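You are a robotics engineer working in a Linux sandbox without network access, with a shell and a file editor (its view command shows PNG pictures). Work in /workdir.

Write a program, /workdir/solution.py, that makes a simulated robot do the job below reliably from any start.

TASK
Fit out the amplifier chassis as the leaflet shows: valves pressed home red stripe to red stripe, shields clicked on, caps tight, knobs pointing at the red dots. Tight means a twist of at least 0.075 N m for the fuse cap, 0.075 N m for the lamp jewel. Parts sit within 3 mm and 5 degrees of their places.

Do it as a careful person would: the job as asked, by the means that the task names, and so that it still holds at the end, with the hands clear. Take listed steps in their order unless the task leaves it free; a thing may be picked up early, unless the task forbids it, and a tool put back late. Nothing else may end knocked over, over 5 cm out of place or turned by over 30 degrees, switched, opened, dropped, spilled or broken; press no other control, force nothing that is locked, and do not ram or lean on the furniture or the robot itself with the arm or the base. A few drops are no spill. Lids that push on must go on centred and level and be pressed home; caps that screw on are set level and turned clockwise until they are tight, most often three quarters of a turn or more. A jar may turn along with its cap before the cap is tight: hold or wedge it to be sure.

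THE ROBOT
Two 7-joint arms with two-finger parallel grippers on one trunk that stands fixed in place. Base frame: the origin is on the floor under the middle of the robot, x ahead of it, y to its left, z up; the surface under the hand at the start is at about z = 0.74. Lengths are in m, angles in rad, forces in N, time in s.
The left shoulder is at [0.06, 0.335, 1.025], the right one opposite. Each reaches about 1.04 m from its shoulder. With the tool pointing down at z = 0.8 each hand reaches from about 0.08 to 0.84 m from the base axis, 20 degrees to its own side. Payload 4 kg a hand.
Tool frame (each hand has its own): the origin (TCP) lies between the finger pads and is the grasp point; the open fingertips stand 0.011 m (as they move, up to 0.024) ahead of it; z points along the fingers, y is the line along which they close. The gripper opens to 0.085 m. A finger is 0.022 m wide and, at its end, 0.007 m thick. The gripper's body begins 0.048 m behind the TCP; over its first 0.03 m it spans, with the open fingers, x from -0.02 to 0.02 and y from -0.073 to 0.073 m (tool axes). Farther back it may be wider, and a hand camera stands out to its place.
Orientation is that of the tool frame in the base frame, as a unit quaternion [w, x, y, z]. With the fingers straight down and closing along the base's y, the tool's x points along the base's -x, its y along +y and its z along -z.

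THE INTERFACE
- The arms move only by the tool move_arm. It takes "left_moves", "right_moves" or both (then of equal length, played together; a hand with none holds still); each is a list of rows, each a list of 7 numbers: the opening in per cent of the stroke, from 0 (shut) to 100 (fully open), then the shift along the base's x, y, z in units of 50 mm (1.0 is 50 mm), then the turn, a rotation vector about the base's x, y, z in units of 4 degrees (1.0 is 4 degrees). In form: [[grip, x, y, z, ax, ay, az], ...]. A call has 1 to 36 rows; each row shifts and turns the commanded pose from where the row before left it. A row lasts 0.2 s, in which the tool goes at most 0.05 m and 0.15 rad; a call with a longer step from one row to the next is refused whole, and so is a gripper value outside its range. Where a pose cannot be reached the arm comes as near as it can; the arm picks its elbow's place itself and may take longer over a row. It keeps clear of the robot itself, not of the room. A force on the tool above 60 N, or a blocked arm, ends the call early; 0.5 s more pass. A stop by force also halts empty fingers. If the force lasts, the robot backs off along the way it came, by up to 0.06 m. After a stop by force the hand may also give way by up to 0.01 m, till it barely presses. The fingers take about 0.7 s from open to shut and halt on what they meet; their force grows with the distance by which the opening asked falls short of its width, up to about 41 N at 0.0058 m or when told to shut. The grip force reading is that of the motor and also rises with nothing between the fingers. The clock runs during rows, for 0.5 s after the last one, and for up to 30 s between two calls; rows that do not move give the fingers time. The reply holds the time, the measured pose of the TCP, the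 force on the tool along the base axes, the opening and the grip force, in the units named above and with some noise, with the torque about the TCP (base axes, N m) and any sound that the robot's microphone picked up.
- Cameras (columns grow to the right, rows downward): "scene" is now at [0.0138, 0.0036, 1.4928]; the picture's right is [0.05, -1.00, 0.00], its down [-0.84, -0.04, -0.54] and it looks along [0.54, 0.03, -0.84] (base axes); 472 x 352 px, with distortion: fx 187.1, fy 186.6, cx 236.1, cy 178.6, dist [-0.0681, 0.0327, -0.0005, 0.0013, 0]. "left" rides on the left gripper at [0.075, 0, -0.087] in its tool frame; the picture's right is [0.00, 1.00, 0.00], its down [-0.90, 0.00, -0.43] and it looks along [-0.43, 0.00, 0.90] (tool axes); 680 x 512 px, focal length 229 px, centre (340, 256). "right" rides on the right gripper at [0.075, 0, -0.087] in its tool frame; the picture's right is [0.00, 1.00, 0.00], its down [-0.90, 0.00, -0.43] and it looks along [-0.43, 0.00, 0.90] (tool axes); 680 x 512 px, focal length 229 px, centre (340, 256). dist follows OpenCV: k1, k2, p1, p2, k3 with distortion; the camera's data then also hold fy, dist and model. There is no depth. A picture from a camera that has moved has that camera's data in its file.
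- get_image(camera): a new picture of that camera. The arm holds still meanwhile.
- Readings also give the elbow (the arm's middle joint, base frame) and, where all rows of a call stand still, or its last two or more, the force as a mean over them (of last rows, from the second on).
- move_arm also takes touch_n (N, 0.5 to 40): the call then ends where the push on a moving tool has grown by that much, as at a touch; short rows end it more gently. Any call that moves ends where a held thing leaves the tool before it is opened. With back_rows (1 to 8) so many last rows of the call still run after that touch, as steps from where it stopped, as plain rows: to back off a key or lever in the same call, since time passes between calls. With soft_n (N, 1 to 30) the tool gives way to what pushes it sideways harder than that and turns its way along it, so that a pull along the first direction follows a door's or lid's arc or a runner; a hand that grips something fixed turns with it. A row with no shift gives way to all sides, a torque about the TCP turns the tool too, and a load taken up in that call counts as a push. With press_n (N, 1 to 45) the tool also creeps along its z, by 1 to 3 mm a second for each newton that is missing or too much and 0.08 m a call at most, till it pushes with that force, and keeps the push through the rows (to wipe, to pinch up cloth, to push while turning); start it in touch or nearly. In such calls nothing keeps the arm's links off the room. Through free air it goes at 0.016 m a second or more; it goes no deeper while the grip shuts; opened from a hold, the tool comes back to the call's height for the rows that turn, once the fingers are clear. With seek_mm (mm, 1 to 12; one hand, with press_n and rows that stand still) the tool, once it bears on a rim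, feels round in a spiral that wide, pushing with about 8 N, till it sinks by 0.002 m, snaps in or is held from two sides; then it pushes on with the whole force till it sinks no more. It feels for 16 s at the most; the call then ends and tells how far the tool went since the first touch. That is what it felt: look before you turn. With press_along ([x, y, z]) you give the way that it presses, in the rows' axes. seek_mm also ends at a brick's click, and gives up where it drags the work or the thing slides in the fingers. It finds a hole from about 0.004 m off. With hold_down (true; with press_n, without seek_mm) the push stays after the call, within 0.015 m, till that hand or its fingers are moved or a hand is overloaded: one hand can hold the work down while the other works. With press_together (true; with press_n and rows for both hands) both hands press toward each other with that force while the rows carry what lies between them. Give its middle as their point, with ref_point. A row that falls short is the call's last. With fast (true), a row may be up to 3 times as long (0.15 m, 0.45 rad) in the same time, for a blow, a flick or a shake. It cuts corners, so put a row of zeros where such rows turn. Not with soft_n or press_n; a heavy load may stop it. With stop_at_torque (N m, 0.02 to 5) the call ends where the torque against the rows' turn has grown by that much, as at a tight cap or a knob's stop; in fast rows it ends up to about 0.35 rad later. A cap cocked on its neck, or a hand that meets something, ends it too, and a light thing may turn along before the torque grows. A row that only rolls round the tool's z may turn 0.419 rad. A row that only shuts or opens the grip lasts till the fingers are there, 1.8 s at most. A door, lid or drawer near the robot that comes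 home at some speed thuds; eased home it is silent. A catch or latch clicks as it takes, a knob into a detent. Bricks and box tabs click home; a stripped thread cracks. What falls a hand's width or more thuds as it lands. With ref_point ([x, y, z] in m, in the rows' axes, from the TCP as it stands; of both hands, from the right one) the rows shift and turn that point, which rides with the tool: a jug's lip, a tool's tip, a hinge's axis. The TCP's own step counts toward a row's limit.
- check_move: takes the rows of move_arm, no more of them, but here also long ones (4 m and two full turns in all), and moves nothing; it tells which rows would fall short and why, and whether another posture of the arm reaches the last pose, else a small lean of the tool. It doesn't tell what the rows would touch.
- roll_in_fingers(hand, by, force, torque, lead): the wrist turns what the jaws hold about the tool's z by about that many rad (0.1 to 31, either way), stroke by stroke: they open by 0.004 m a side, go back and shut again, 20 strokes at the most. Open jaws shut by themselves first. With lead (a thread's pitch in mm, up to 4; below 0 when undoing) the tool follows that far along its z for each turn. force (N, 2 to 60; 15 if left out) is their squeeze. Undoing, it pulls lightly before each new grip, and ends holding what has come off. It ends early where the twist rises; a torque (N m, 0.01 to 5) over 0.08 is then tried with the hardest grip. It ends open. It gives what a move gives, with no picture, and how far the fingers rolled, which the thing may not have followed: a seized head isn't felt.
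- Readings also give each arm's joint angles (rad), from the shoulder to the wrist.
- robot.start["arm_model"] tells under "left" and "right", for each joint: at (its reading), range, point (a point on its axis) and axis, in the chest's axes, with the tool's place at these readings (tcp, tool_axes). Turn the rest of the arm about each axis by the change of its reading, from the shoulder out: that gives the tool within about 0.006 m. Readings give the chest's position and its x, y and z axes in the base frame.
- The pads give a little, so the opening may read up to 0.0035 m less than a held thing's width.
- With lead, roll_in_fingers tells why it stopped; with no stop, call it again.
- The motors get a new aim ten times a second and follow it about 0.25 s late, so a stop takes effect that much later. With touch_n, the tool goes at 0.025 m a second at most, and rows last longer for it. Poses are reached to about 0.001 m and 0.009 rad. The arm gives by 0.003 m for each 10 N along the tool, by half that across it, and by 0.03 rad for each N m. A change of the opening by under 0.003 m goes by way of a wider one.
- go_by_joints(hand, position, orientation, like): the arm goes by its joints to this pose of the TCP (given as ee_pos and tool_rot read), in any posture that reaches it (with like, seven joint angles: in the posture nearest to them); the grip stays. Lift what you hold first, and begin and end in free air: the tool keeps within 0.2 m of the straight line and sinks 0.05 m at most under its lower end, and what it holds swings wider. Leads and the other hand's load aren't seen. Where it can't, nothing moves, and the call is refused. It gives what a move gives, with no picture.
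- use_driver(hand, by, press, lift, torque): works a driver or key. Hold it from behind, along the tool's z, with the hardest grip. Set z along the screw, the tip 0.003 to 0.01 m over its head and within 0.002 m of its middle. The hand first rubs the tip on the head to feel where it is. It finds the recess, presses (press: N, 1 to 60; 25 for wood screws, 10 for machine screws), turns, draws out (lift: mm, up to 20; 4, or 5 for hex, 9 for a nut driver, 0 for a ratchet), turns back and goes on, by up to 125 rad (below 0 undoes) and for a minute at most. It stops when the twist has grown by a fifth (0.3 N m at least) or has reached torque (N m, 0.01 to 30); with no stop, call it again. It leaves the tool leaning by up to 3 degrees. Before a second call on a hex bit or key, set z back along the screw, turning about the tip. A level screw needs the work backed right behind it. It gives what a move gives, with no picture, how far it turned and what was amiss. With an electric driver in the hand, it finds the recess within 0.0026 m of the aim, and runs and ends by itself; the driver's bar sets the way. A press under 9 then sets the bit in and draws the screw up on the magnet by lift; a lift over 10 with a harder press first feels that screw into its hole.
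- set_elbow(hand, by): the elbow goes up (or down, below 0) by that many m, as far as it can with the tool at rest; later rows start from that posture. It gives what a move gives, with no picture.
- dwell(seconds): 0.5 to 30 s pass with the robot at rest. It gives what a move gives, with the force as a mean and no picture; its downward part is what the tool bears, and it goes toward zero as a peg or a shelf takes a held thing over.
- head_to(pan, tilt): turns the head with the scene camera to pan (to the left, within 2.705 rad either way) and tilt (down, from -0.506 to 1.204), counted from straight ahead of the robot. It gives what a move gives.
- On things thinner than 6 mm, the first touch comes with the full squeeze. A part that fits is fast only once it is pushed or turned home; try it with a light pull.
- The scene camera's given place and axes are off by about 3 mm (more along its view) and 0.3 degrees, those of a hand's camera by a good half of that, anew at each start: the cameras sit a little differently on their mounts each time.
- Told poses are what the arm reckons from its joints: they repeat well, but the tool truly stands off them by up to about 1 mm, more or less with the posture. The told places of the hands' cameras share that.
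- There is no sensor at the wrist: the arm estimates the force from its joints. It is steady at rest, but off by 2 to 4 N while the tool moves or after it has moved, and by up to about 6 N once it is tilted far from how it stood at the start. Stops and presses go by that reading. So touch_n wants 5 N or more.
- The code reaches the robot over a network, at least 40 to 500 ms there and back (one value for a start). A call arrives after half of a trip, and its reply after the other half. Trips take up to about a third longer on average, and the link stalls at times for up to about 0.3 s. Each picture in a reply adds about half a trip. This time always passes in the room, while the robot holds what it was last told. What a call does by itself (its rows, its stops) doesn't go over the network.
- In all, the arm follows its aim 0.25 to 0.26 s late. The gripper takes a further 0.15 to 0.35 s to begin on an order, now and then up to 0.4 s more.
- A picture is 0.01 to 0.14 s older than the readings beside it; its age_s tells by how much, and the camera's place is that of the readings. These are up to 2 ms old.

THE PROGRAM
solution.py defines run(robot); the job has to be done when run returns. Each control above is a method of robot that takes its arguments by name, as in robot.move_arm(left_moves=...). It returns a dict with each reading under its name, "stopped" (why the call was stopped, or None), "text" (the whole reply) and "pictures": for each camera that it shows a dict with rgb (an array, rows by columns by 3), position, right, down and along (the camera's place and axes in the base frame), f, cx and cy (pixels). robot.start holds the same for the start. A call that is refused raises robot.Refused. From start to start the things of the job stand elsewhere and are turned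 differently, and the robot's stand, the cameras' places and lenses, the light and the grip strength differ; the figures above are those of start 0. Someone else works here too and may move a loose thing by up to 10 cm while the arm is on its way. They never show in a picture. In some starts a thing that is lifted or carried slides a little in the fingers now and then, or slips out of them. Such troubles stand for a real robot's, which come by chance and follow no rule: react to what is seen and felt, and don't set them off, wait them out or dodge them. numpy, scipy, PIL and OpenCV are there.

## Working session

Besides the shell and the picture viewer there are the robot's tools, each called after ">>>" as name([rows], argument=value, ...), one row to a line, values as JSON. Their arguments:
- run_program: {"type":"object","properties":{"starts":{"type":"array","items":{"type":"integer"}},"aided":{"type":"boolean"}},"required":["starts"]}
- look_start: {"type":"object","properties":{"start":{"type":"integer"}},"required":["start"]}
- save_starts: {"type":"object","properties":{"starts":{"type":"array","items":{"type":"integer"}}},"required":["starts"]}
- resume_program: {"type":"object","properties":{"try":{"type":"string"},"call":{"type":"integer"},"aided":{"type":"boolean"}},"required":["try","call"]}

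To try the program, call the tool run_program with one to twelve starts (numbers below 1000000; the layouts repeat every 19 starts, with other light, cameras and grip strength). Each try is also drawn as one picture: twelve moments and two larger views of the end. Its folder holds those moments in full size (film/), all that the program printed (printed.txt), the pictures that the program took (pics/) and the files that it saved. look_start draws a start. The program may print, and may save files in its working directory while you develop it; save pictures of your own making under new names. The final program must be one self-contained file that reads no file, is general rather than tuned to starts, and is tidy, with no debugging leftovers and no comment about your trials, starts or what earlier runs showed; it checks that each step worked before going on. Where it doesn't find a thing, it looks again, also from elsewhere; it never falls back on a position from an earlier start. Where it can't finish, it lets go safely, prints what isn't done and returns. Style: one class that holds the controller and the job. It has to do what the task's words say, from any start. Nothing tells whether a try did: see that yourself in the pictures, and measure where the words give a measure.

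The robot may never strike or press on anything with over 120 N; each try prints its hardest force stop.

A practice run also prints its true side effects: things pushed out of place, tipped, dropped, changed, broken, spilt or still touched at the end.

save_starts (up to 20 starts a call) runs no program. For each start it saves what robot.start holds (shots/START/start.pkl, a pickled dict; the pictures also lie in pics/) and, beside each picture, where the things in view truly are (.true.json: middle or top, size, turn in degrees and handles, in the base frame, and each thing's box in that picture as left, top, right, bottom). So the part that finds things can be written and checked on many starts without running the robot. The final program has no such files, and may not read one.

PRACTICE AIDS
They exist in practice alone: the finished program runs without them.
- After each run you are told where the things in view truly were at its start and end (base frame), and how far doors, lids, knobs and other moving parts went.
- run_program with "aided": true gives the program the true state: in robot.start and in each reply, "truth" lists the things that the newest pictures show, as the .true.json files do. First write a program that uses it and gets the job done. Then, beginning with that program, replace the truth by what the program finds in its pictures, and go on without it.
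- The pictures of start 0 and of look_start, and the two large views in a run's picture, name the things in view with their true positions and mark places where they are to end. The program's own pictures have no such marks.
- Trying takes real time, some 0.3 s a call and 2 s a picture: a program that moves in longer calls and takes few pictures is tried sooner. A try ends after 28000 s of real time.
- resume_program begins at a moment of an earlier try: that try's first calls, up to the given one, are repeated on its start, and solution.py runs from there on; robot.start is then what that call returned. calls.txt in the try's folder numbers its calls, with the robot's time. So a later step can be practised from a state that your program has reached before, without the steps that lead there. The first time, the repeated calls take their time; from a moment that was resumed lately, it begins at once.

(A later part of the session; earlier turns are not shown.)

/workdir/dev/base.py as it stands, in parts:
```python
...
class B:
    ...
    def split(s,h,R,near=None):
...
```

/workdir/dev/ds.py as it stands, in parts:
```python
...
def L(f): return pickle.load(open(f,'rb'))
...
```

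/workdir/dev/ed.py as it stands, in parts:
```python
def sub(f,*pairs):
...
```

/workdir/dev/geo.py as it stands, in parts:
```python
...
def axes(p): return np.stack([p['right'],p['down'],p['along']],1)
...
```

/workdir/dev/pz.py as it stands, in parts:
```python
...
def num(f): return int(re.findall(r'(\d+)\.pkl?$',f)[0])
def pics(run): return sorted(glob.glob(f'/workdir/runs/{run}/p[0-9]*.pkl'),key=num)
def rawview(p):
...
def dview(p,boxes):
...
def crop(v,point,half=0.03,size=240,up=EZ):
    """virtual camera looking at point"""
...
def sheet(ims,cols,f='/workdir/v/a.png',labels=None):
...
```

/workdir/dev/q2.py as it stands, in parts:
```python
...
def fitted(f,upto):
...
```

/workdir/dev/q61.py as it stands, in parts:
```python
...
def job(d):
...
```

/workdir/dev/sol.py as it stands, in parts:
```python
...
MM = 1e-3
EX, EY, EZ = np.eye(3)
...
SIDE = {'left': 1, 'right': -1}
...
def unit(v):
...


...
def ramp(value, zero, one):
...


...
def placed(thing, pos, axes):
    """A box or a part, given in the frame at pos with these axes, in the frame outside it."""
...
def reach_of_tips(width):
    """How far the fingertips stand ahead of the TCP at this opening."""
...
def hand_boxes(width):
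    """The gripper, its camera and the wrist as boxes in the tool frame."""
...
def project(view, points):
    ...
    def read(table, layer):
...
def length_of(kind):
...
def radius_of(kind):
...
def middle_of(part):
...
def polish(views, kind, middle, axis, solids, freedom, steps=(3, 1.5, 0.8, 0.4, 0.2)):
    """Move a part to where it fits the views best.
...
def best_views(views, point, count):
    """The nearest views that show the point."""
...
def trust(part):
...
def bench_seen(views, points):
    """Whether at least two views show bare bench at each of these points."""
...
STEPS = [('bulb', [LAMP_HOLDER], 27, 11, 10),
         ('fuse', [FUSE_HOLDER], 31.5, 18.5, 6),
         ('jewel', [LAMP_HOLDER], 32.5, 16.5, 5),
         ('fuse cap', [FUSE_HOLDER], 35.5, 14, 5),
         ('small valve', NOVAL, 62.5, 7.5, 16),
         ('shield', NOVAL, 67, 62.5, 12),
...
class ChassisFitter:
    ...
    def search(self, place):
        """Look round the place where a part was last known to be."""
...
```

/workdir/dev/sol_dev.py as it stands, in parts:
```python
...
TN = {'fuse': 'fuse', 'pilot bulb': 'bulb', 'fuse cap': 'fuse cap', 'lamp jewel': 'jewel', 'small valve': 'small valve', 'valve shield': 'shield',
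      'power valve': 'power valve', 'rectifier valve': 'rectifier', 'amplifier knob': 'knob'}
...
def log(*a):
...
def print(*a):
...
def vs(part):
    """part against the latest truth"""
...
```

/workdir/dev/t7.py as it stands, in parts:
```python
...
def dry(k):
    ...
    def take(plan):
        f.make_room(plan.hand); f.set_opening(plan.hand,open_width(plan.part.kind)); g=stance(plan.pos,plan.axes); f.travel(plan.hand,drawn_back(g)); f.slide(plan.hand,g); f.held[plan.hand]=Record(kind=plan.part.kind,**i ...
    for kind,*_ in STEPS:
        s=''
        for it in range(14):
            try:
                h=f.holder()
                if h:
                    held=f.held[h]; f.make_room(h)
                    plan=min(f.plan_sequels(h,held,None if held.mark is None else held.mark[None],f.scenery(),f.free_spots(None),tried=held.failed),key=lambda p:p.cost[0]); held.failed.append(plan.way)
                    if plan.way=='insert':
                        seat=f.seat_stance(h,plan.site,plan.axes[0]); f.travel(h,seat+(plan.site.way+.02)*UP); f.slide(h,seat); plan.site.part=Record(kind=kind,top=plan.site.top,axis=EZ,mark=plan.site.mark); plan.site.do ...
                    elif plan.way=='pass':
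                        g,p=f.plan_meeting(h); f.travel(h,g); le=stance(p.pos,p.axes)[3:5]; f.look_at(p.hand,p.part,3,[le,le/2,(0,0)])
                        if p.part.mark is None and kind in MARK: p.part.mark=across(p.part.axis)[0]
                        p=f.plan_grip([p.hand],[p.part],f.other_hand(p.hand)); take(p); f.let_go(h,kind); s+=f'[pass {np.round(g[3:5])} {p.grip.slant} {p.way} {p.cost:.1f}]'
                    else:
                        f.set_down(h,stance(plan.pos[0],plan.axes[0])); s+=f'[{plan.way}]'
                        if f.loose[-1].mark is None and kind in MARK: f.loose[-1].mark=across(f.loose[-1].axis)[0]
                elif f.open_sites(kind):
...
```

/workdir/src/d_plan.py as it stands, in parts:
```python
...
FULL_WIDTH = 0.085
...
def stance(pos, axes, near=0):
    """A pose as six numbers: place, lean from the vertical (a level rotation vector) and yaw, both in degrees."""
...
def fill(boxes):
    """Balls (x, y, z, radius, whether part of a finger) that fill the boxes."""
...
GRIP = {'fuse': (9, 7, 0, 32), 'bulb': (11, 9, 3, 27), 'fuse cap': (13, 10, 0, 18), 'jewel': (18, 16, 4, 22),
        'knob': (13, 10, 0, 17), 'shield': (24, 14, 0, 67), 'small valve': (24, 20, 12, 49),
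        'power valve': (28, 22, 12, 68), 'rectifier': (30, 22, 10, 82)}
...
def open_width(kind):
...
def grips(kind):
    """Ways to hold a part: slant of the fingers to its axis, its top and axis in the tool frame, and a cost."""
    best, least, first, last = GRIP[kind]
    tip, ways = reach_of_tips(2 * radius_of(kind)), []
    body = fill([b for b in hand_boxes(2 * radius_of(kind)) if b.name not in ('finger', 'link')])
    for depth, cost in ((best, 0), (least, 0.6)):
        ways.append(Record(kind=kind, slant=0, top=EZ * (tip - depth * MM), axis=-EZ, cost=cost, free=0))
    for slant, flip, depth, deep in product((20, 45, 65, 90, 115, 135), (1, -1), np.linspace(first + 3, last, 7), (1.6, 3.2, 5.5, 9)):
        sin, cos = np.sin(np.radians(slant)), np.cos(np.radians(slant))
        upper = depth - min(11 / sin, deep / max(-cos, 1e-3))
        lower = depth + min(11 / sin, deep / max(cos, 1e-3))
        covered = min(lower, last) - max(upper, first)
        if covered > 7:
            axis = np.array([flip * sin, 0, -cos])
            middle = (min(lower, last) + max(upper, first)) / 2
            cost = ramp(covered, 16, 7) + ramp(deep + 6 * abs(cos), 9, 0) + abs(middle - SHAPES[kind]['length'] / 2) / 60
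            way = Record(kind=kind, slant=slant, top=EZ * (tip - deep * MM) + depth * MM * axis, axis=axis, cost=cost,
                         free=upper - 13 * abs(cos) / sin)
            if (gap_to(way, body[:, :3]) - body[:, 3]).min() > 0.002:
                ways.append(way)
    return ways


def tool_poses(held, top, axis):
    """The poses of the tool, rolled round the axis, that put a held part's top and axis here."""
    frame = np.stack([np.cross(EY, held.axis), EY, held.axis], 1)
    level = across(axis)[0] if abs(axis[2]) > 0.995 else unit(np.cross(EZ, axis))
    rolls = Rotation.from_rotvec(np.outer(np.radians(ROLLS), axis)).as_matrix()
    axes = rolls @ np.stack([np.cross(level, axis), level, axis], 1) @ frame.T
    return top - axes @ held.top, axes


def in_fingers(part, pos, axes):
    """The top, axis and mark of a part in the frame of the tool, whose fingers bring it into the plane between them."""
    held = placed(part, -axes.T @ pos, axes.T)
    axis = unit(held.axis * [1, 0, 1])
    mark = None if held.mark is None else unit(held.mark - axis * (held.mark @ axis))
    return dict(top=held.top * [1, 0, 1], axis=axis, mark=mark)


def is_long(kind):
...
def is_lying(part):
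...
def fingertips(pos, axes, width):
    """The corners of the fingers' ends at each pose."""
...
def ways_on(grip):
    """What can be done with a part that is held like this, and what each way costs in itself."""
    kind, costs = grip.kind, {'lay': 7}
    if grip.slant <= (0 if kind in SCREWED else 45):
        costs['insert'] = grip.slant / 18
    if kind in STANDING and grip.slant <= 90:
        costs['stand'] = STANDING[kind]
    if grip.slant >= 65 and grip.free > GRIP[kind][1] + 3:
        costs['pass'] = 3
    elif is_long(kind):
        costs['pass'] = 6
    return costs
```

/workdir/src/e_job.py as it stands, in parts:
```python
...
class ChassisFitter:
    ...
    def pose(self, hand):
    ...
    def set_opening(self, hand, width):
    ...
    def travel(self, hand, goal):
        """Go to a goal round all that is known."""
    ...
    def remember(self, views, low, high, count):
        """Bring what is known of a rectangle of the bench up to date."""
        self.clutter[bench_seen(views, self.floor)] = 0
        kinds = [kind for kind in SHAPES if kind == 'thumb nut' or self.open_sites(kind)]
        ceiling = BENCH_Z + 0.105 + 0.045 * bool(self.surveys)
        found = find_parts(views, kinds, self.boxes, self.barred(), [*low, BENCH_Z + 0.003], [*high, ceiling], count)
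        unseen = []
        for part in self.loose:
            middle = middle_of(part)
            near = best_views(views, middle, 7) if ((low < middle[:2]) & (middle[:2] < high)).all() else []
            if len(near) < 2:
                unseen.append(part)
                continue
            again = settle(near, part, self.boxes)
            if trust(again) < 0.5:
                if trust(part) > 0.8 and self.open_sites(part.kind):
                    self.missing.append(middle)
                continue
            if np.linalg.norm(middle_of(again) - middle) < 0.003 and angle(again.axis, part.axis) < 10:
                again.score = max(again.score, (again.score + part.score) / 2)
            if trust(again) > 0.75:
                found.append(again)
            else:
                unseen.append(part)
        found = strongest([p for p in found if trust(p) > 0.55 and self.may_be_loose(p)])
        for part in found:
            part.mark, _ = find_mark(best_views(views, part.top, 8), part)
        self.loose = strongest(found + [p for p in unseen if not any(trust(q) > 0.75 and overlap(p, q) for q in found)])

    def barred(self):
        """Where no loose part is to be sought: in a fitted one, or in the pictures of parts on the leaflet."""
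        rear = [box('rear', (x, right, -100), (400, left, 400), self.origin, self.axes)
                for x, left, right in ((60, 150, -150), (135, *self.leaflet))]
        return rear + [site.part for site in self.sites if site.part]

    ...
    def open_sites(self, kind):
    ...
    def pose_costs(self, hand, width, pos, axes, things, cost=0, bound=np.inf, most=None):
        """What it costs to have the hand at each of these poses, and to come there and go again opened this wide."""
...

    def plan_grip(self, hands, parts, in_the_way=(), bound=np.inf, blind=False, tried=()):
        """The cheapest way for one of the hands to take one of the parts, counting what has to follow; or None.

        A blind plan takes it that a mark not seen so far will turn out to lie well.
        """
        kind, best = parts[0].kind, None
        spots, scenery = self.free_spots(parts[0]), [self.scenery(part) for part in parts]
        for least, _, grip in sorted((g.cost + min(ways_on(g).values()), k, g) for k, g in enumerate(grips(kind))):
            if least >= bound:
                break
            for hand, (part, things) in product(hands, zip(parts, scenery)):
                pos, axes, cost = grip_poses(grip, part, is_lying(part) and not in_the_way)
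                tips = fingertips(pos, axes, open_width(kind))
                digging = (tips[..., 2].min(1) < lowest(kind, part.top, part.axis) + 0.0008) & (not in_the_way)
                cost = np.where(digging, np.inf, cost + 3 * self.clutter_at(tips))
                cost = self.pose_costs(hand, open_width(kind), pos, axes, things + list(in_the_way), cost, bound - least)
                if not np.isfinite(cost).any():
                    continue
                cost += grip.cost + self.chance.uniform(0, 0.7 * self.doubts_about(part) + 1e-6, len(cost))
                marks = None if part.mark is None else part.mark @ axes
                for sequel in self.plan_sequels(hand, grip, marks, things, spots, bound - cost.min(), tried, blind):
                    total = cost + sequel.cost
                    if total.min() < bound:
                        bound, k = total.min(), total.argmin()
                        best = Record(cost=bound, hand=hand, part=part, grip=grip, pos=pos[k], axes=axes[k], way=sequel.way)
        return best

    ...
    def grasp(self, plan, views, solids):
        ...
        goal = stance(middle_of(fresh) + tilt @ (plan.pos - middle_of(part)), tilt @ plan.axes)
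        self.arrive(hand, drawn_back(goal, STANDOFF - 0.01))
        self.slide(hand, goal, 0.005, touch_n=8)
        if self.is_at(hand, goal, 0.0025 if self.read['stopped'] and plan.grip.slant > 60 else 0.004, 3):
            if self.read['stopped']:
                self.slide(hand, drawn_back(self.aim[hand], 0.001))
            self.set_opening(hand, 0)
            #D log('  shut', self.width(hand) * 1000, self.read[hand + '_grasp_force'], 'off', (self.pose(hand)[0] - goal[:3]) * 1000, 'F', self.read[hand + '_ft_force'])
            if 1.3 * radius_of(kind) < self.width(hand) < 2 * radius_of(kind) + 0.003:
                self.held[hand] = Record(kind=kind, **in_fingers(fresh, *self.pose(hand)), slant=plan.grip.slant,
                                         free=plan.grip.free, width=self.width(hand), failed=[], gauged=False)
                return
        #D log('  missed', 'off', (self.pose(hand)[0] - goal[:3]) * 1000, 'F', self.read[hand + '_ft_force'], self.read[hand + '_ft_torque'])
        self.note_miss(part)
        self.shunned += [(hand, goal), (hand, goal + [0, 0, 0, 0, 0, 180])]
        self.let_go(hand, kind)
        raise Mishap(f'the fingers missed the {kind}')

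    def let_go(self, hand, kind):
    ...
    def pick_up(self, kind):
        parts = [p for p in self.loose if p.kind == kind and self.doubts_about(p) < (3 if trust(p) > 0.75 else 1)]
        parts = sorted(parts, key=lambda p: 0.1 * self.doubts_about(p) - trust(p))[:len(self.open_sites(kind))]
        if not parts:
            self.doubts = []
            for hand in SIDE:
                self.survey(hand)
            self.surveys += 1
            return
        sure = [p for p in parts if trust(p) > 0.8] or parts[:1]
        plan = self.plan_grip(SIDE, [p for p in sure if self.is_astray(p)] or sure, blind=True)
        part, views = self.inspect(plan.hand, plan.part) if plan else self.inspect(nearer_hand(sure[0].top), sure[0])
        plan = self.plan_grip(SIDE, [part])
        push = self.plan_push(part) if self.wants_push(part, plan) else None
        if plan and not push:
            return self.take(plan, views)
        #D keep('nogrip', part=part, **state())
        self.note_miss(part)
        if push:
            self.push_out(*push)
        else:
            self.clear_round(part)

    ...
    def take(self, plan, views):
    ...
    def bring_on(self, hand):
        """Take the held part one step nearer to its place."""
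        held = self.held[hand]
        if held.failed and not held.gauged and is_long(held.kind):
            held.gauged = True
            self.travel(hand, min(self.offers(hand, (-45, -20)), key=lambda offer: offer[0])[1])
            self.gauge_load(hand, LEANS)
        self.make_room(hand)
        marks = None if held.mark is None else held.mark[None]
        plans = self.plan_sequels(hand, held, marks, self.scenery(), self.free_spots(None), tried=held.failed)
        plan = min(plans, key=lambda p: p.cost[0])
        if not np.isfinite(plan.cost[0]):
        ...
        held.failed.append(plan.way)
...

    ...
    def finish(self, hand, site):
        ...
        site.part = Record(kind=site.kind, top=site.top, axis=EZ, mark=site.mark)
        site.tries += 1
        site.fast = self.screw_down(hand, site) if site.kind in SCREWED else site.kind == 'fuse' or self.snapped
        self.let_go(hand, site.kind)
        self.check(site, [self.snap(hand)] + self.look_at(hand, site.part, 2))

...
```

```bash
cd /workdir/dev; cat > q62.py <<'E'
from q61 import *
import collections
R=collections.defaultdict(list)
def at_site(views,site):
    kind,middle=site.kind,middle_of(site)
    fits=[polish(views,kind,middle+dz*EZ,EZ,None,'shift',(0.8,0.4)) for dz in (0,0.002,0.007,0.014)]
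    return max(fits,key=trust)
for f in sorted(glob.glob('/workdir/runs/032*/search_*.pk')):
    run=f.split('/')[-2]; n=num(f); d=L(f)
    ps=[L(x) for x in [x for x in pics(run) if num(x)<=n][-6:]]
    views=[dview(p,d['boxes']) for p in ps]
    T=[t for p in ps for t in p['truth'] or []]
    kinds=[k for k,*_ in STEPS]; kind=next(s.kind for s in d['sites'] if not s.done)
    for s in d['sites']:
        if s.done or s.part or kinds.index(s.kind)>kinds.index(kind)+(2 if kind in ('bulb','fuse') else 0): continue
        near=best_views(views,s.top,7)
        if len(near)<3: continue
        p=at_site(near,s); m=middle_of(s)
        there=any(TN.get(t['name'])==s.kind and np.linalg.norm((t['centre']-m)[:2])<0.005 for t in T)
        R[s.kind,there].append((round(float(trust(p)),2),round(float((p.top-s.top)[2]*1000)),run[9:]+'#'+str(n)))
for (k,there),v in sorted(R.items()): print(k,there,len(v),*[f'{a}/{b}:{c}' for a,b,c in sorted(v,reverse=not there)[:5]])
E
export OMP_NUM_THREADS=1 OPENBLAS_NUM_THREADS=1; python q62.py; grep -h ' check [a-z ]*@' ../runs/0[23]*/log.txt | python -c "
import sys,re,collections,numpy as np
R=collections.defaultdict(list)
for l in sys.stdin:
    m=re.search(r'check (.*?)@.* tr (\S+)',l); R[m[1]].append(float(m[2]))
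for k,v in R.items(): print(k,len(v),np.percentile(v,[0,2,10,50]).round(2))"
```

```text
bulb True 1 0.82/1:0#171
fuse False 6 0.24/12:0#171 0.22/12:9#206 0.2/16:0#344 0.17/12:9#254 0.15/2:9#507
fuse cap False 5 0.19/-1:9#254 0.18/0:9#206 0.18/-2:9#463 0.15/-2:0#344 0.11/5:9#507
jewel False 8 0.24/-2:9#507 0.17/-4:15#246 0.16/-2:0#171 0.15/-2:4#213 0.13/1:9#254
jewel True 1 0.87/3:6#290
knob False 21 0.27/-2:0#1156 0.26/16:15#1127 0.25/18:6#1196 0.25/15:9#1228 0.25/6:15#1127
knob True 4 0.79/18:9#1276 0.87/1:6#1354 0.9/1:12#1161 0.92/1:9#1228
power valve False 2 0.33/-1:4#949 0.3/-1:15#973
shield False 6 0.42/10:12#704 0.33/6:9#931 0.3/8:15#700 0.3/-2:6#831 0.29/10:15#650
shield True 3 0.79/2:15#700 0.82/2:12#752 0.96/2:15#650
small valve False 5 0.25/17:9#793 0.23/16:12#435 0.21/5:15#436 0.18/16:6#559 0.17/13:6#509
small valve True 4 0.78/5:4#632 0.79/4:6#559 0.83/4:9#793 0.84/5:6#509
bulb 54 [0.66 0.71 0.75 0.86]
fuse 51 [0.56 0.57 0.63 0.79]
jewel 53 [0.67 0.7  0.74 0.8 ]
fuse cap 53 [0.75 0.77 0.8  0.87]
small valve 215 [0.58 0.65 0.72 0.81]
shield 148 [0.5  0.76 0.8  0.88]
power valve 128 [0.61 0.7  0.74 0.82]
rectifier 57 [0.7  0.7  0.78 0.86]
knob 201 [0.59 0.64 0.69 0.79]
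```

```bash
cd /workdir; w() { awk -F'#' -v a=$2 -v b=$3 '{split($2,c," "); if (c[1]>=a && c[1]<=b) print}' runs/$1/log.txt | grep -vE '  > move|survey|#[0-9]*    [a-z]' | cut -c1-${4:-170}; }; w 032_start4 191 345; echo; w 032_start9 232 335; echo; w 032_start12 414 490; cd dev; cat > q63.py <<'E'
from pz import *
import sys
ims=[];lab=[]
for run,a,b,c in (('032_start4',192,214,(-95,156,-40)),('032_start9',233,256,(-95,11,-53)),('032_start12',415,440,(76,176,-45))):
    o=L(glob.glob(f'/workdir/runs/{run}/on_*.pk')[0])['origin']; c=o+np.array(c)*MM; k=0
    for f in pics(run):
        if a<=num(f)<=b and k<6:
            p=L(f); v=rawview(p); uv=project(v,c[None])[0]
            if 0<uv[0]<680 and 0<uv[1]<512: ims.append(crop(v,c,0.05,230,EX)); lab.append(f'{run[9:]} {num(f)}'); k+=1
    ims+=[ims[0]*0]*(6-k); lab+=['']*(6-k)
sheet(ims,6,labels=lab)
E
python q63.py
```

```text
286#191 FAULT drop fuse at [-97 155 104] [([-95, 156, -40], 0)]
294#193   SLIP at [-97 154  74]
294#193 !! fuse: the fuse slipped out
322#213 search [-97 154  74]
342#225 !! fuse: the fuse is not there
508#325 unclear right fuse@[-96 156 -40] tilt 0 tr 0.59 |err [-1.1 -0.3  0. ] ttilt 0
508#325 !! fuse: the fuse is not plain to see
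535#339 !! fuse: the fuse is not there

344#232 FAULT drop fuse at [-123  -26   68] [([-95, 11, -53], 90)]
355#234   SLIP at [-125  -29   45]
355#234 !! fuse: the fuse slipped out
384#254 search [-125  -29   45] fuse@[-96  14 -53] tilt 90 tr 0.73 |err [-0.8  2.7  0.2] ttilt 90
401#266 seen right fuse@[-96  11 -53] tilt 90 tr 0.91 |err [-0.7  0.   0.2] ttilt 90 sg inf was 0.73
401#266 !! fuse: no grip on the fuse
446#278 seen right fuse@[-96  12 -53] tilt 90 tr 0.87 |err [-0.7  0.2  0.2] ttilt 90 sg inf was 0.91
446#278 !! fuse: no grip on the fuse
491#290 seen right fuse@[-96  11 -53] tilt 90 tr 0.89 |err [-0.6 -0.1  0.2] ttilt 90 sg inf was 0.87
491#290 !! fuse: no grip on the fuse
513#305 !! fuse: the fuse is not there
527#317 unclear left fuse@[-47 385 -53] tilt 90 tr 0.52
527#317 !! fuse: the fuse is not plain to see
549#331 !! fuse: the fuse is not there

732#414 FAULT drop small valve at [ 34 174 123] [([76, 176, -45], 90)]
738#416   SLIP at [ 34 174 107]
738#416 !! small valve: the small valve slipped out
760#435 search [ 34 174 107] small valve@[ 75 177 -46] tilt 90 tr 0.93 mark None |err [-0.1  1.2 -0.3] ttilt 90
776#447 seen left small valve@[ 75 177 -45] tilt 89 tr 0.81 mark None |err [-0.7  0.9  0.8] ttilt 90 sg inf was 0.93
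776#447 !! small valve: no grip on the small valve
807#459 seen left small valve@[ 74 177 -46] tilt 90 tr 0.85 mark 81.2 |err [-1.   0.7 -0.3] ttilt 90 sg 6.00 was 0.81
807#459 !! small valve: no grip on the small valve
840#471 seen left small valve@[ 75 177 -45] tilt 90 tr 0.90 mark 83.5 |err [-0.4  0.7  0.6] ttilt 90 sg 9.56 was 0.85
840#471 !! small valve: no grip on the small valve
870#485 !! small valve: the small valve is not there
```

View /workdir/v/a.png

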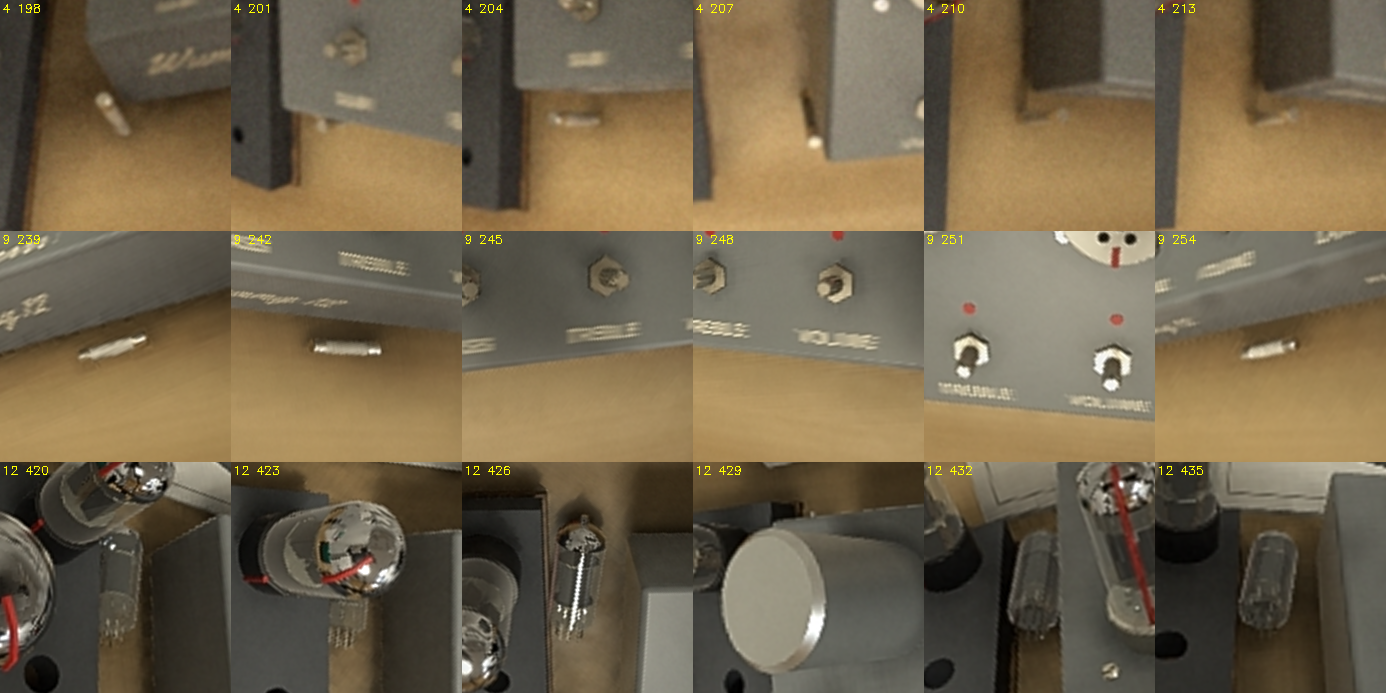

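```bash
cd /workdir; grep -n 'open_width\|let_go' src/*.py | cut -c1-190; sed -n '/^def reach_of_tips/,/^def hand_balls/p' src/*.py | head -40
```

```text
src/d_plan.py:272:def open_width(kind):
src/e_job.py:146:        width = open_width(self.held[other].kind) if self.held[other] else self.width(other)
src/e_job.py:461:            cost = self.pose_costs(hand, open_width(grip.kind), pos, axes, things, cost, bound)
src/e_job.py:482:                cost = self.pose_costs(hand, open_width(kind), pos[::3], axes[::3], things, 0, bound - price, 16)
src/e_job.py:503:                tips = fingertips(pos, axes, open_width(kind))
src/e_job.py:506:                cost = self.pose_costs(hand, open_width(kind), pos, axes, things + list(in_the_way), cost, bound - least)
src/e_job.py:579:        self.set_opening(hand, open_width(kind))
src/e_job.py:606:        self.let_go(hand, kind)
src/e_job.py:609:    def let_go(self, hand, kind):
src/e_job.py:611:        self.set_opening(hand, open_width(kind))
src/e_job.py:642:        gap = clearance(plan.hand, hand_balls(open_width(part.kind)), plan.pos[None], plan.axes[None], self.scenery(part))
src/e_job.py:684:        self.let_go(hand, held.kind)
src/e_job.py:694:            cost = self.pose_costs(giver, open_width(held.kind), pos, axes, self.scenery(), cost)
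src/e_job.py:702:            hand = [placed(b, *pose_of(goal)) for b in hand_boxes(open_width(held.kind))]
src/e_job.py:734:        self.let_go(giver, held.kind)
src/e_job.py:819:        self.let_go(hand, site.kind)
src/e_job.py:922:        self.let_go(hand, self.held[hand].kind)
def reach_of_tips(width):
    """How far the fingertips stand ahead of the TCP at this opening."""
    return 0.024 - 0.013 * (max(width - 0.01, 0) / 0.075) ** 2


def hand_boxes(width):
    """The gripper, its camera and the wrist as boxes in the tool frame."""
    w, tip = width / MM / 2, reach_of_tips(width) / MM
    boxes = [box('palm', (-20, -40, -100), (20, 40, -48)),
             box('camera', (20, -16, -118), (99, 16, -80)),
             box('plug', (-57, -20, -126), (-20, 20, -79)),
             box('bracket', (20, -50, -190), (83, 50, -129)),
             box('neck', (-36, -36, -240), (36, 36, -88)),
             box('wrist', (-50, -50, -370), (50, 50, -240))]
    for s in (-1, 1):
        boxes.append(box('finger', (-11, s * w, tip - 40), (11, s * (w + 8), tip)))
        joint, corner, knuckle = (w + 7.5, tip - 44.5), (w + 25.5, tip - 51), (max(58, w + 25), -72)
        for a, b, depth in ((joint, corner, 13.5), (corner, knuckle, 13.5), (joint, (12.7, -78), 19.5)):
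            a, b = np.array([0, s * a[0], a[1]]), np.array([0, s * b[0], b[1]])
            along = unit(b - a)
            axes = np.stack([EX, np.cross(along, EX), along], 1)
            boxes.append(box('link', (-depth, -6.5, -6), (depth, 6.5, np.linalg.norm(b - a) + 6), a * MM, axes))
        boxes.append(box('link', (-13.5, s * 30, -88), (13.5, s * (max(58, w + 25) + 5), -66)))
    return boxes


# ---------------------------------------------------------------- pictures

def make_view(picture, mount=np.zeros(6)):
    """A picture with its camera; mount is the camera's correction (shift, turn) in its own axes."""
    axes = Rotation.from_matrix(np.stack([picture[k] for k in ('right', 'down', 'along')], 1)).as_matrix()
    return Record(rgb=picture['rgb'], pos=picture['position'] + axes @ mount[:3],
                  axes=axes @ Rotation.from_rotvec(mount[3:]).as_matrix(), dist=picture.get('dist'),
                  f=np.array([picture['f'], picture.get('fy', picture['f'])]),
                  c=np.array([picture['cx'], picture['cy']]) - 0.5)


def project(view, points):
    p = (points - view.pos) @ view.axes
    q = p[..., :2] / np.maximum(p[..., 2:], 1e-3)
```

```bash
cd /workdir/dev; cat > e3.py <<'E'
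from ed import sub
sub('d_plan.py','''def open_width(kind):
    return round(2 * radius_of(kind) + 0.008, 3)
''','''def open_width(grip):
    return round(grip.span + 0.008, 3)
''',
'''    """Ways to hold a part: slant of the fingers to its axis, its top and axis in the tool frame, and a cost."""
    best, least, first, last = GRIP[kind]
    tip, ways = reach_of_tips(2 * radius_of(kind)), []
    body = fill([b for b in hand_boxes(2 * radius_of(kind)) if b.name not in ('finger', 'link')])
''','''    """Ways to hold a part: slant of the fingers to its axis, their span, its top and axis in the tool frame, and a cost."""
    best, least, first, last = GRIP[kind]
    span = 2 * radius_of(kind)
    tip, ways = reach_of_tips(span), []
    body = fill([b for b in hand_boxes(span) if b.name not in ('finger', 'link')])
''',
'''Record(kind=kind, slant=0, top=''','''Record(kind=kind, slant=0, span=span, top=''',
'''            way = Record(kind=kind, slant=slant, top=EZ * (tip - deep * MM) + depth * MM * axis, axis=axis, cost=cost,
                         free=upper - 13 * abs(cos) / sin)
''','''            way = Record(kind=kind, slant=slant, span=span, top=EZ * (tip - deep * MM) + depth * MM * axis, axis=axis,
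                         cost=cost, free=upper - 13 * abs(cos) / sin)
''',
'''def tool_poses(held, top, axis):''','''def pinches(kind):
    """Ways to hold a part by its two ends, which serve only to get it out of a corner."""
    span = length_of(kind)
    return [Record(kind=kind, slant=90, span=span, top=np.array([x * MM, end * span / 2, reach_of_tips(span) - deep * MM]),
                   axis=end * EY, cost=ramp(deep, 7, 0) + abs(x) / 10, free=0)
            for x, deep, end in product((0, -6, 6), (1.6, 3.2, 7), (1, -1)) if span < FULL_WIDTH - 0.01]


def is_pinch(grip):
    return abs(grip.axis[1]) > 0.7


def tool_poses(held, top, axis):''',
'''    frame = np.stack([np.cross(EY, held.axis), EY, held.axis], 1)
''','''    side = EX if is_pinch(held) else EY
    frame = np.stack([np.cross(side, held.axis), side, held.axis], 1)
''',
'''    """The top, axis and mark of a part in the frame of the tool, whose fingers bring it into the plane between them."""
    held = placed(part, -axes.T @ pos, axes.T)
    axis = unit(held.axis * [1, 0, 1])
    mark = None if held.mark is None else unit(held.mark - axis * (held.mark @ axis))
    return dict(top=held.top * [1, 0, 1], axis=axis, mark=mark)
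''','''    """The top, axis and mark of a part in the frame of the tool, whose fingers bring it midway between them."""
    held = placed(part, -axes.T @ pos, axes.T)
    axis = unit(held.axis * ([0, 1, 0] if is_pinch(held) else [1, 0, 1]))
    mark = None if held.mark is None else unit(held.mark - axis * (held.mark @ axis))
    return dict(top=middle_of(held) * [1, 0, 1] + axis * length_of(part.kind) / 2, axis=axis, mark=mark)
''',
'''    kind, costs = grip.kind, {'lay': 7}
''','''    kind, costs = grip.kind, {'lay': 7}
    if is_pinch(grip):
        return costs
''')
import re
p='/workdir/src/e_job.py'; s=open(p).read()
s=s.replace('open_width(self.held[other].kind)','open_width(self.held[other])').replace('open_width(grip.kind)','open_width(grip)').replace('open_width(held.kind)','open_width(held)')
s=s.replace('open_width(part.kind))','open_width(plan.grip))').replace('self.let_go(hand, held.kind)','self.let_go(hand, held)').replace('self.let_go(giver, held.kind)','self.let_go(giver, held)')
s=s.replace('self.let_go(hand, self.held[hand].kind)','self.let_go(hand, self.held[hand])')
open(p,'w').write(s)
sub('e_job.py',
'cost = self.pose_costs(hand, open_width(kind), pos[::3]','cost = self.pose_costs(hand, open_width(grip), pos[::3]',
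'tips = fingertips(pos, axes, open_width(kind))','tips = fingertips(pos, axes, open_width(grip))',
'cost = self.pose_costs(hand, open_width(kind), pos, axes, things + list','cost = self.pose_costs(hand, open_width(grip), pos, axes, things + list',
'''        self.set_opening(hand, open_width(kind))
        self.travel(hand, drawn_back''','''        self.set_opening(hand, open_width(plan.grip))
        self.travel(hand, drawn_back''',
'self.let_go(hand, kind)\n        raise','self.let_go(hand, plan.grip)\n        raise',
'''    def let_go(self, hand, kind):
        self.held[hand] = None
        self.set_opening(hand, open_width(kind))
''','''    def let_go(self, hand, grip):
        self.held[hand] = None
        self.set_opening(hand, open_width(grip))
''',
'''        site.tries += 1
''','''        site.tries += 1
        held = self.held[hand]
''',
'self.let_go(hand, site.kind)','self.let_go(hand, held)',
'''            if 1.3 * radius_of(kind) < self.width(hand) < 2 * radius_of(kind) + 0.003:
                self.held[hand] = Record(kind=kind, **in_fingers(fresh, *self.pose(hand)), slant=plan.grip.slant,
                                         free=plan.grip.free, width=self.width(hand), failed=[], gauged=False)
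''','''            if 0.65 * plan.grip.span < self.width(hand) < plan.grip.span + 0.003:
                self.held[hand] = Record(**vars(plan.grip) | in_fingers(fresh, *self.pose(hand)),
                                         width=self.width(hand), failed=[], gauged=False)
''',
'''blind=False, tried=()):
        """The cheapest way''','''blind=False, tried=(), holds=grips):
        """The cheapest way''',
'for k, g in enumerate(grips(kind))):','for k, g in enumerate(holds(kind))):',
'is_lying(part) and not in_the_way)','is_lying(part) and not in_the_way and not is_pinch(grip))',
'''        if plan and not push:
            return self.take(plan, views)
''','''        if not plan and not push:
            plan = self.plan_grip(SIDE, [part], holds=pinches)
        if plan and not push:
            return self.take(plan, views)
''',
'''        if held.failed and not held.gauged and is_long(held.kind):''','''        if held.failed and not held.gauged and is_long(held.kind) and not is_pinch(held):''',
'''        self.clutter[bench_seen(views, self.floor)] = 0
''','''        self.clutter[bench_seen(views, self.floor)] = 0
        self.notice_fallen_in(views)
''',
'''    def barred(self):''','''    def notice_fallen_in(self, views):
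        """Note a part of the present step that stands in its place without having been fitted."""
        for site in self.open_sites(next(site.kind for site in self.sites if not site.done)):
            near = best_views(views, site.top, 7)
            if not site.part and len(near) > 2:
                part = max((polish(near, site.kind, middle_of(site) + dz * EZ, EZ, None, 'shift', (0.8, 0.4))
                            for dz in (0, 0.002, 0.007, 0.014)), key=trust)
                if trust(part) > 0.58:
                    #D log('  fallen in', vs(part))
                    site.part, site.fast = part, False

    def barred(self):''')
E
python e3.py; cd ..; sh dev/build.sh; cd dev; sed -i 's/open_width(plan.part.kind)/open_width(plan.grip)/; s/Record(kind=plan.part.kind,\*\*in_fingers(plan.part,\*f.pose(plan.hand)),slant=plan.grip.slant,free=plan.grip.free,/Record(**vars(plan.grip)|in_fingers(plan.part,*f.pose(plan.hand)),/; s/f.let_go(h,kind)/f.let_go(h,held)/g' t7.py; cat > q64.py <<'E'
from q61 import *
for f in sorted(glob.glob('/workdir/runs/0[23]*/nogrip_*.pk')):
    d=L(f); j=job(d); part=d['part']; t=time.process_time()
    if j.plan_grip(SIDE,[part]): a='grip'
    else: a='nogrip'
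    p=j.plan_grip(SIDE,[part],holds=pinches)
    print(f.split('/')[-2][:3],f.split('/')[-2][9:],num(f),part.kind,np.round((middle_of(part)-j.origin)*1000),a,p and (round(p.cost,1),p.hand,np.round(stance(p.pos,p.axes)[3:]).tolist()),f'{time.process_time()-t:.0f}s')
E
export OMP_NUM_THREADS=1 OPENBLAS_NUM_THREADS=1; python q64.py | cut -c1-130
```

```text
020 32 138 bulb [ -5. 311. -52.] nogrip None 0s
020 32 176 bulb [  6. 314. -52.] nogrip None 0s
020 32 214 bulb [ 13. 312. -52.] nogrip None 0s
020 39 402 small valve [-96. 157. -46.] grip (np.float64(11.1), 'right', [0.0, 0.0, 145.0]) 1s
020 48 392 small valve [-104.  137.  -46.] grip (np.float64(7.5), 'right', [-1.0, -10.0, -4.0]) 1s
020 48 428 small valve [-104.  138.  -46.] grip (np.float64(7.6), 'right', [-1.0, -10.0, -4.0]) 1s
020 64 162 bulb [ 73. 342. -52.] nogrip None 0s
020 64 200 bulb [ 71. 348. -52.] nogrip None 0s
020 64 212 bulb [ 71. 348. -52.] nogrip None 0s
020 64 342 bulb [ 71. 348. -52.] nogrip None 0s
020 64 354 bulb [ 71. 348. -52.] nogrip None 0s
020 64 366 bulb [ 71. 348. -52.] nogrip None 0s
020 64 509 bulb [ 71. 348. -52.] nogrip None 0s
020 64 521 bulb [ 71. 348. -52.] nogrip None 0s
020 64 533 bulb [ 71. 348. -52.] nogrip None 0s
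020 64 688 bulb [ 71. 348. -52.] nogrip None 0s
020 64 700 bulb [ 71. 348. -52.] nogrip None 0s
020 64 712 bulb [ 71. 348. -52.] nogrip None 0s
021 64 138 bulb [ 71. 349. -52.] nogrip None 0s
021 64 177 bulb [ 71. 348. -52.] nogrip (np.float64(10.2), 'left', [10.0, 3.0, -73.0]) 0s
021 64 218 bulb [ 71. 348. -52.] nogrip (np.float64(10.4), 'left', [10.0, 3.0, 105.0]) 0s
021 64 230 bulb [ 71. 348. -52.] nogrip (np.float64(10.4), 'left', [10.0, 3.0, -73.0]) 0s
021 64 268 bulb [ 80. 347. -52.] nogrip (np.float64(11.2), 'left', [9.0, 4.0, -64.0]) 0s
022 51 138 bulb [ -6. 311. -52.] nogrip None 0s
022 51 176 bulb [  8. 311. -52.] nogrip None 0s
022 58 402 small valve [-96. 157. -46.] grip (np.float64(11.3), 'right', [0.0, 0.0, 145.0]) 1s
022 67 396 small valve [-104.  137.  -46.] grip (np.float64(7.5), 'right', [-1.0, -10.0, -4.0]) 1s
022 83 138 bulb [ 74. 338. -52.] nogrip None 0s
022 83 195 bulb [ 57. 301. -52.] nogrip None 0s
028 108 141 bulb [ -6. 311. -52.] nogrip None 0s
028 200 411 small valve [-104.  137.  -46.] nogrip (np.float64(7.5), 'right', [-1.0, -10.0, -4.0]) 1s
029 115 491 small valve [-97. 157. -46.] grip None 1s
030 254 139 bulb [ 74. 338. -52.] nogrip None 0s
030 254 195 bulb [ 93. 298. -52.] grip (np.float64(9.3), 'left', [0.0, 0.0, -70.0]) 0s
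032 12 447 small valve [ 75. 177. -45.] nogrip None 1s
032 12 459 small valve [ 74. 177. -46.] nogrip None 1s
032 12 471 small valve [ 75. 177. -45.] nogrip None 1s
032 12 587 small valve [ 75. 176. -44.] nogrip None 1s
032 12 599 small valve [ 75. 177. -46.] nogrip None 1s
032 12 611 small valve [ 75. 176. -46.] nogrip None 1s
032 9 266 fuse [-96.  11. -53.] nogrip None 0s
032 9 278 fuse [-96.  12. -53.] nogrip None 0s
032 9 290 fuse [-96.  11. -53.] nogrip None 0s
032 9 434 fuse [-96.  11. -53.] nogrip None 0s
032 9 479 fuse [-95.  14. -53.] nogrip None 0s
032 9 531 fuse [-95.  15. -53.] nogrip None 0s
```

```bash
cd /workdir; ls; ls src dev | head -120; wc -l src/*.py
```

```text
dev
pics
runs
shots
solution.py
src
src_030
start0
v
dev:
C.pk
C0.pk
T.pk
__pycache__
b1.py
b2.py
ba.py
base.py
build.sh
chas.py
col.py
data.py
ds.py
e1.py
e10.py
e2.py
e3.py
e4.py
e5.py
e6.py
e7.py
e8.py
e9.py
ed.py
faults.py
geo.py
m1.py
m1b.py
m2.py
m3.py
m4.py
m5.py
mos.py
mos2.py
nw.py
piv.pk
prof.py
pz.py
q1.py
q10.py
q11.py
q12.py
q13.py
q14.py
q15.py
q16.py
q17.py
q18.py
q19.py
q2.py
q20.py
q21.py
q22.py
q23.py
q24.py
q25.py
q26.py
q27.py
q28.py
q29.py
q3.py
q30.py
q31.py
q32.py
q33.py
q4.py
q40.py
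q41.py
q42.py
q43.py
q44.py
q45.py
q46.py
q5.py
q50.py
q51.py
q52.py
q53.py
q54.py
q55.py
q56.py
q57.py
q58.py
q59.py
q6.py
q60.py
q61.py
q62.py
q63.py
q64.py
q7.py
q8.py
q9.py
sheet.py
sol.py
sol_dev.py
st1.py
t1.py
t2.py
t2b.py
t3.py
t3b.py
t4.py
t5.py
t6.py
t7.py
tail.py
truth.py
vw.py

src:
a_head.py
b_see.py
c_room.py
d_plan.py
e_job.py
   117 src/a_head.py
   568 src/b_see.py
   168 src/c_room.py
   394 src/d_plan.py
   965 src/e_job.py
  2212 total
```

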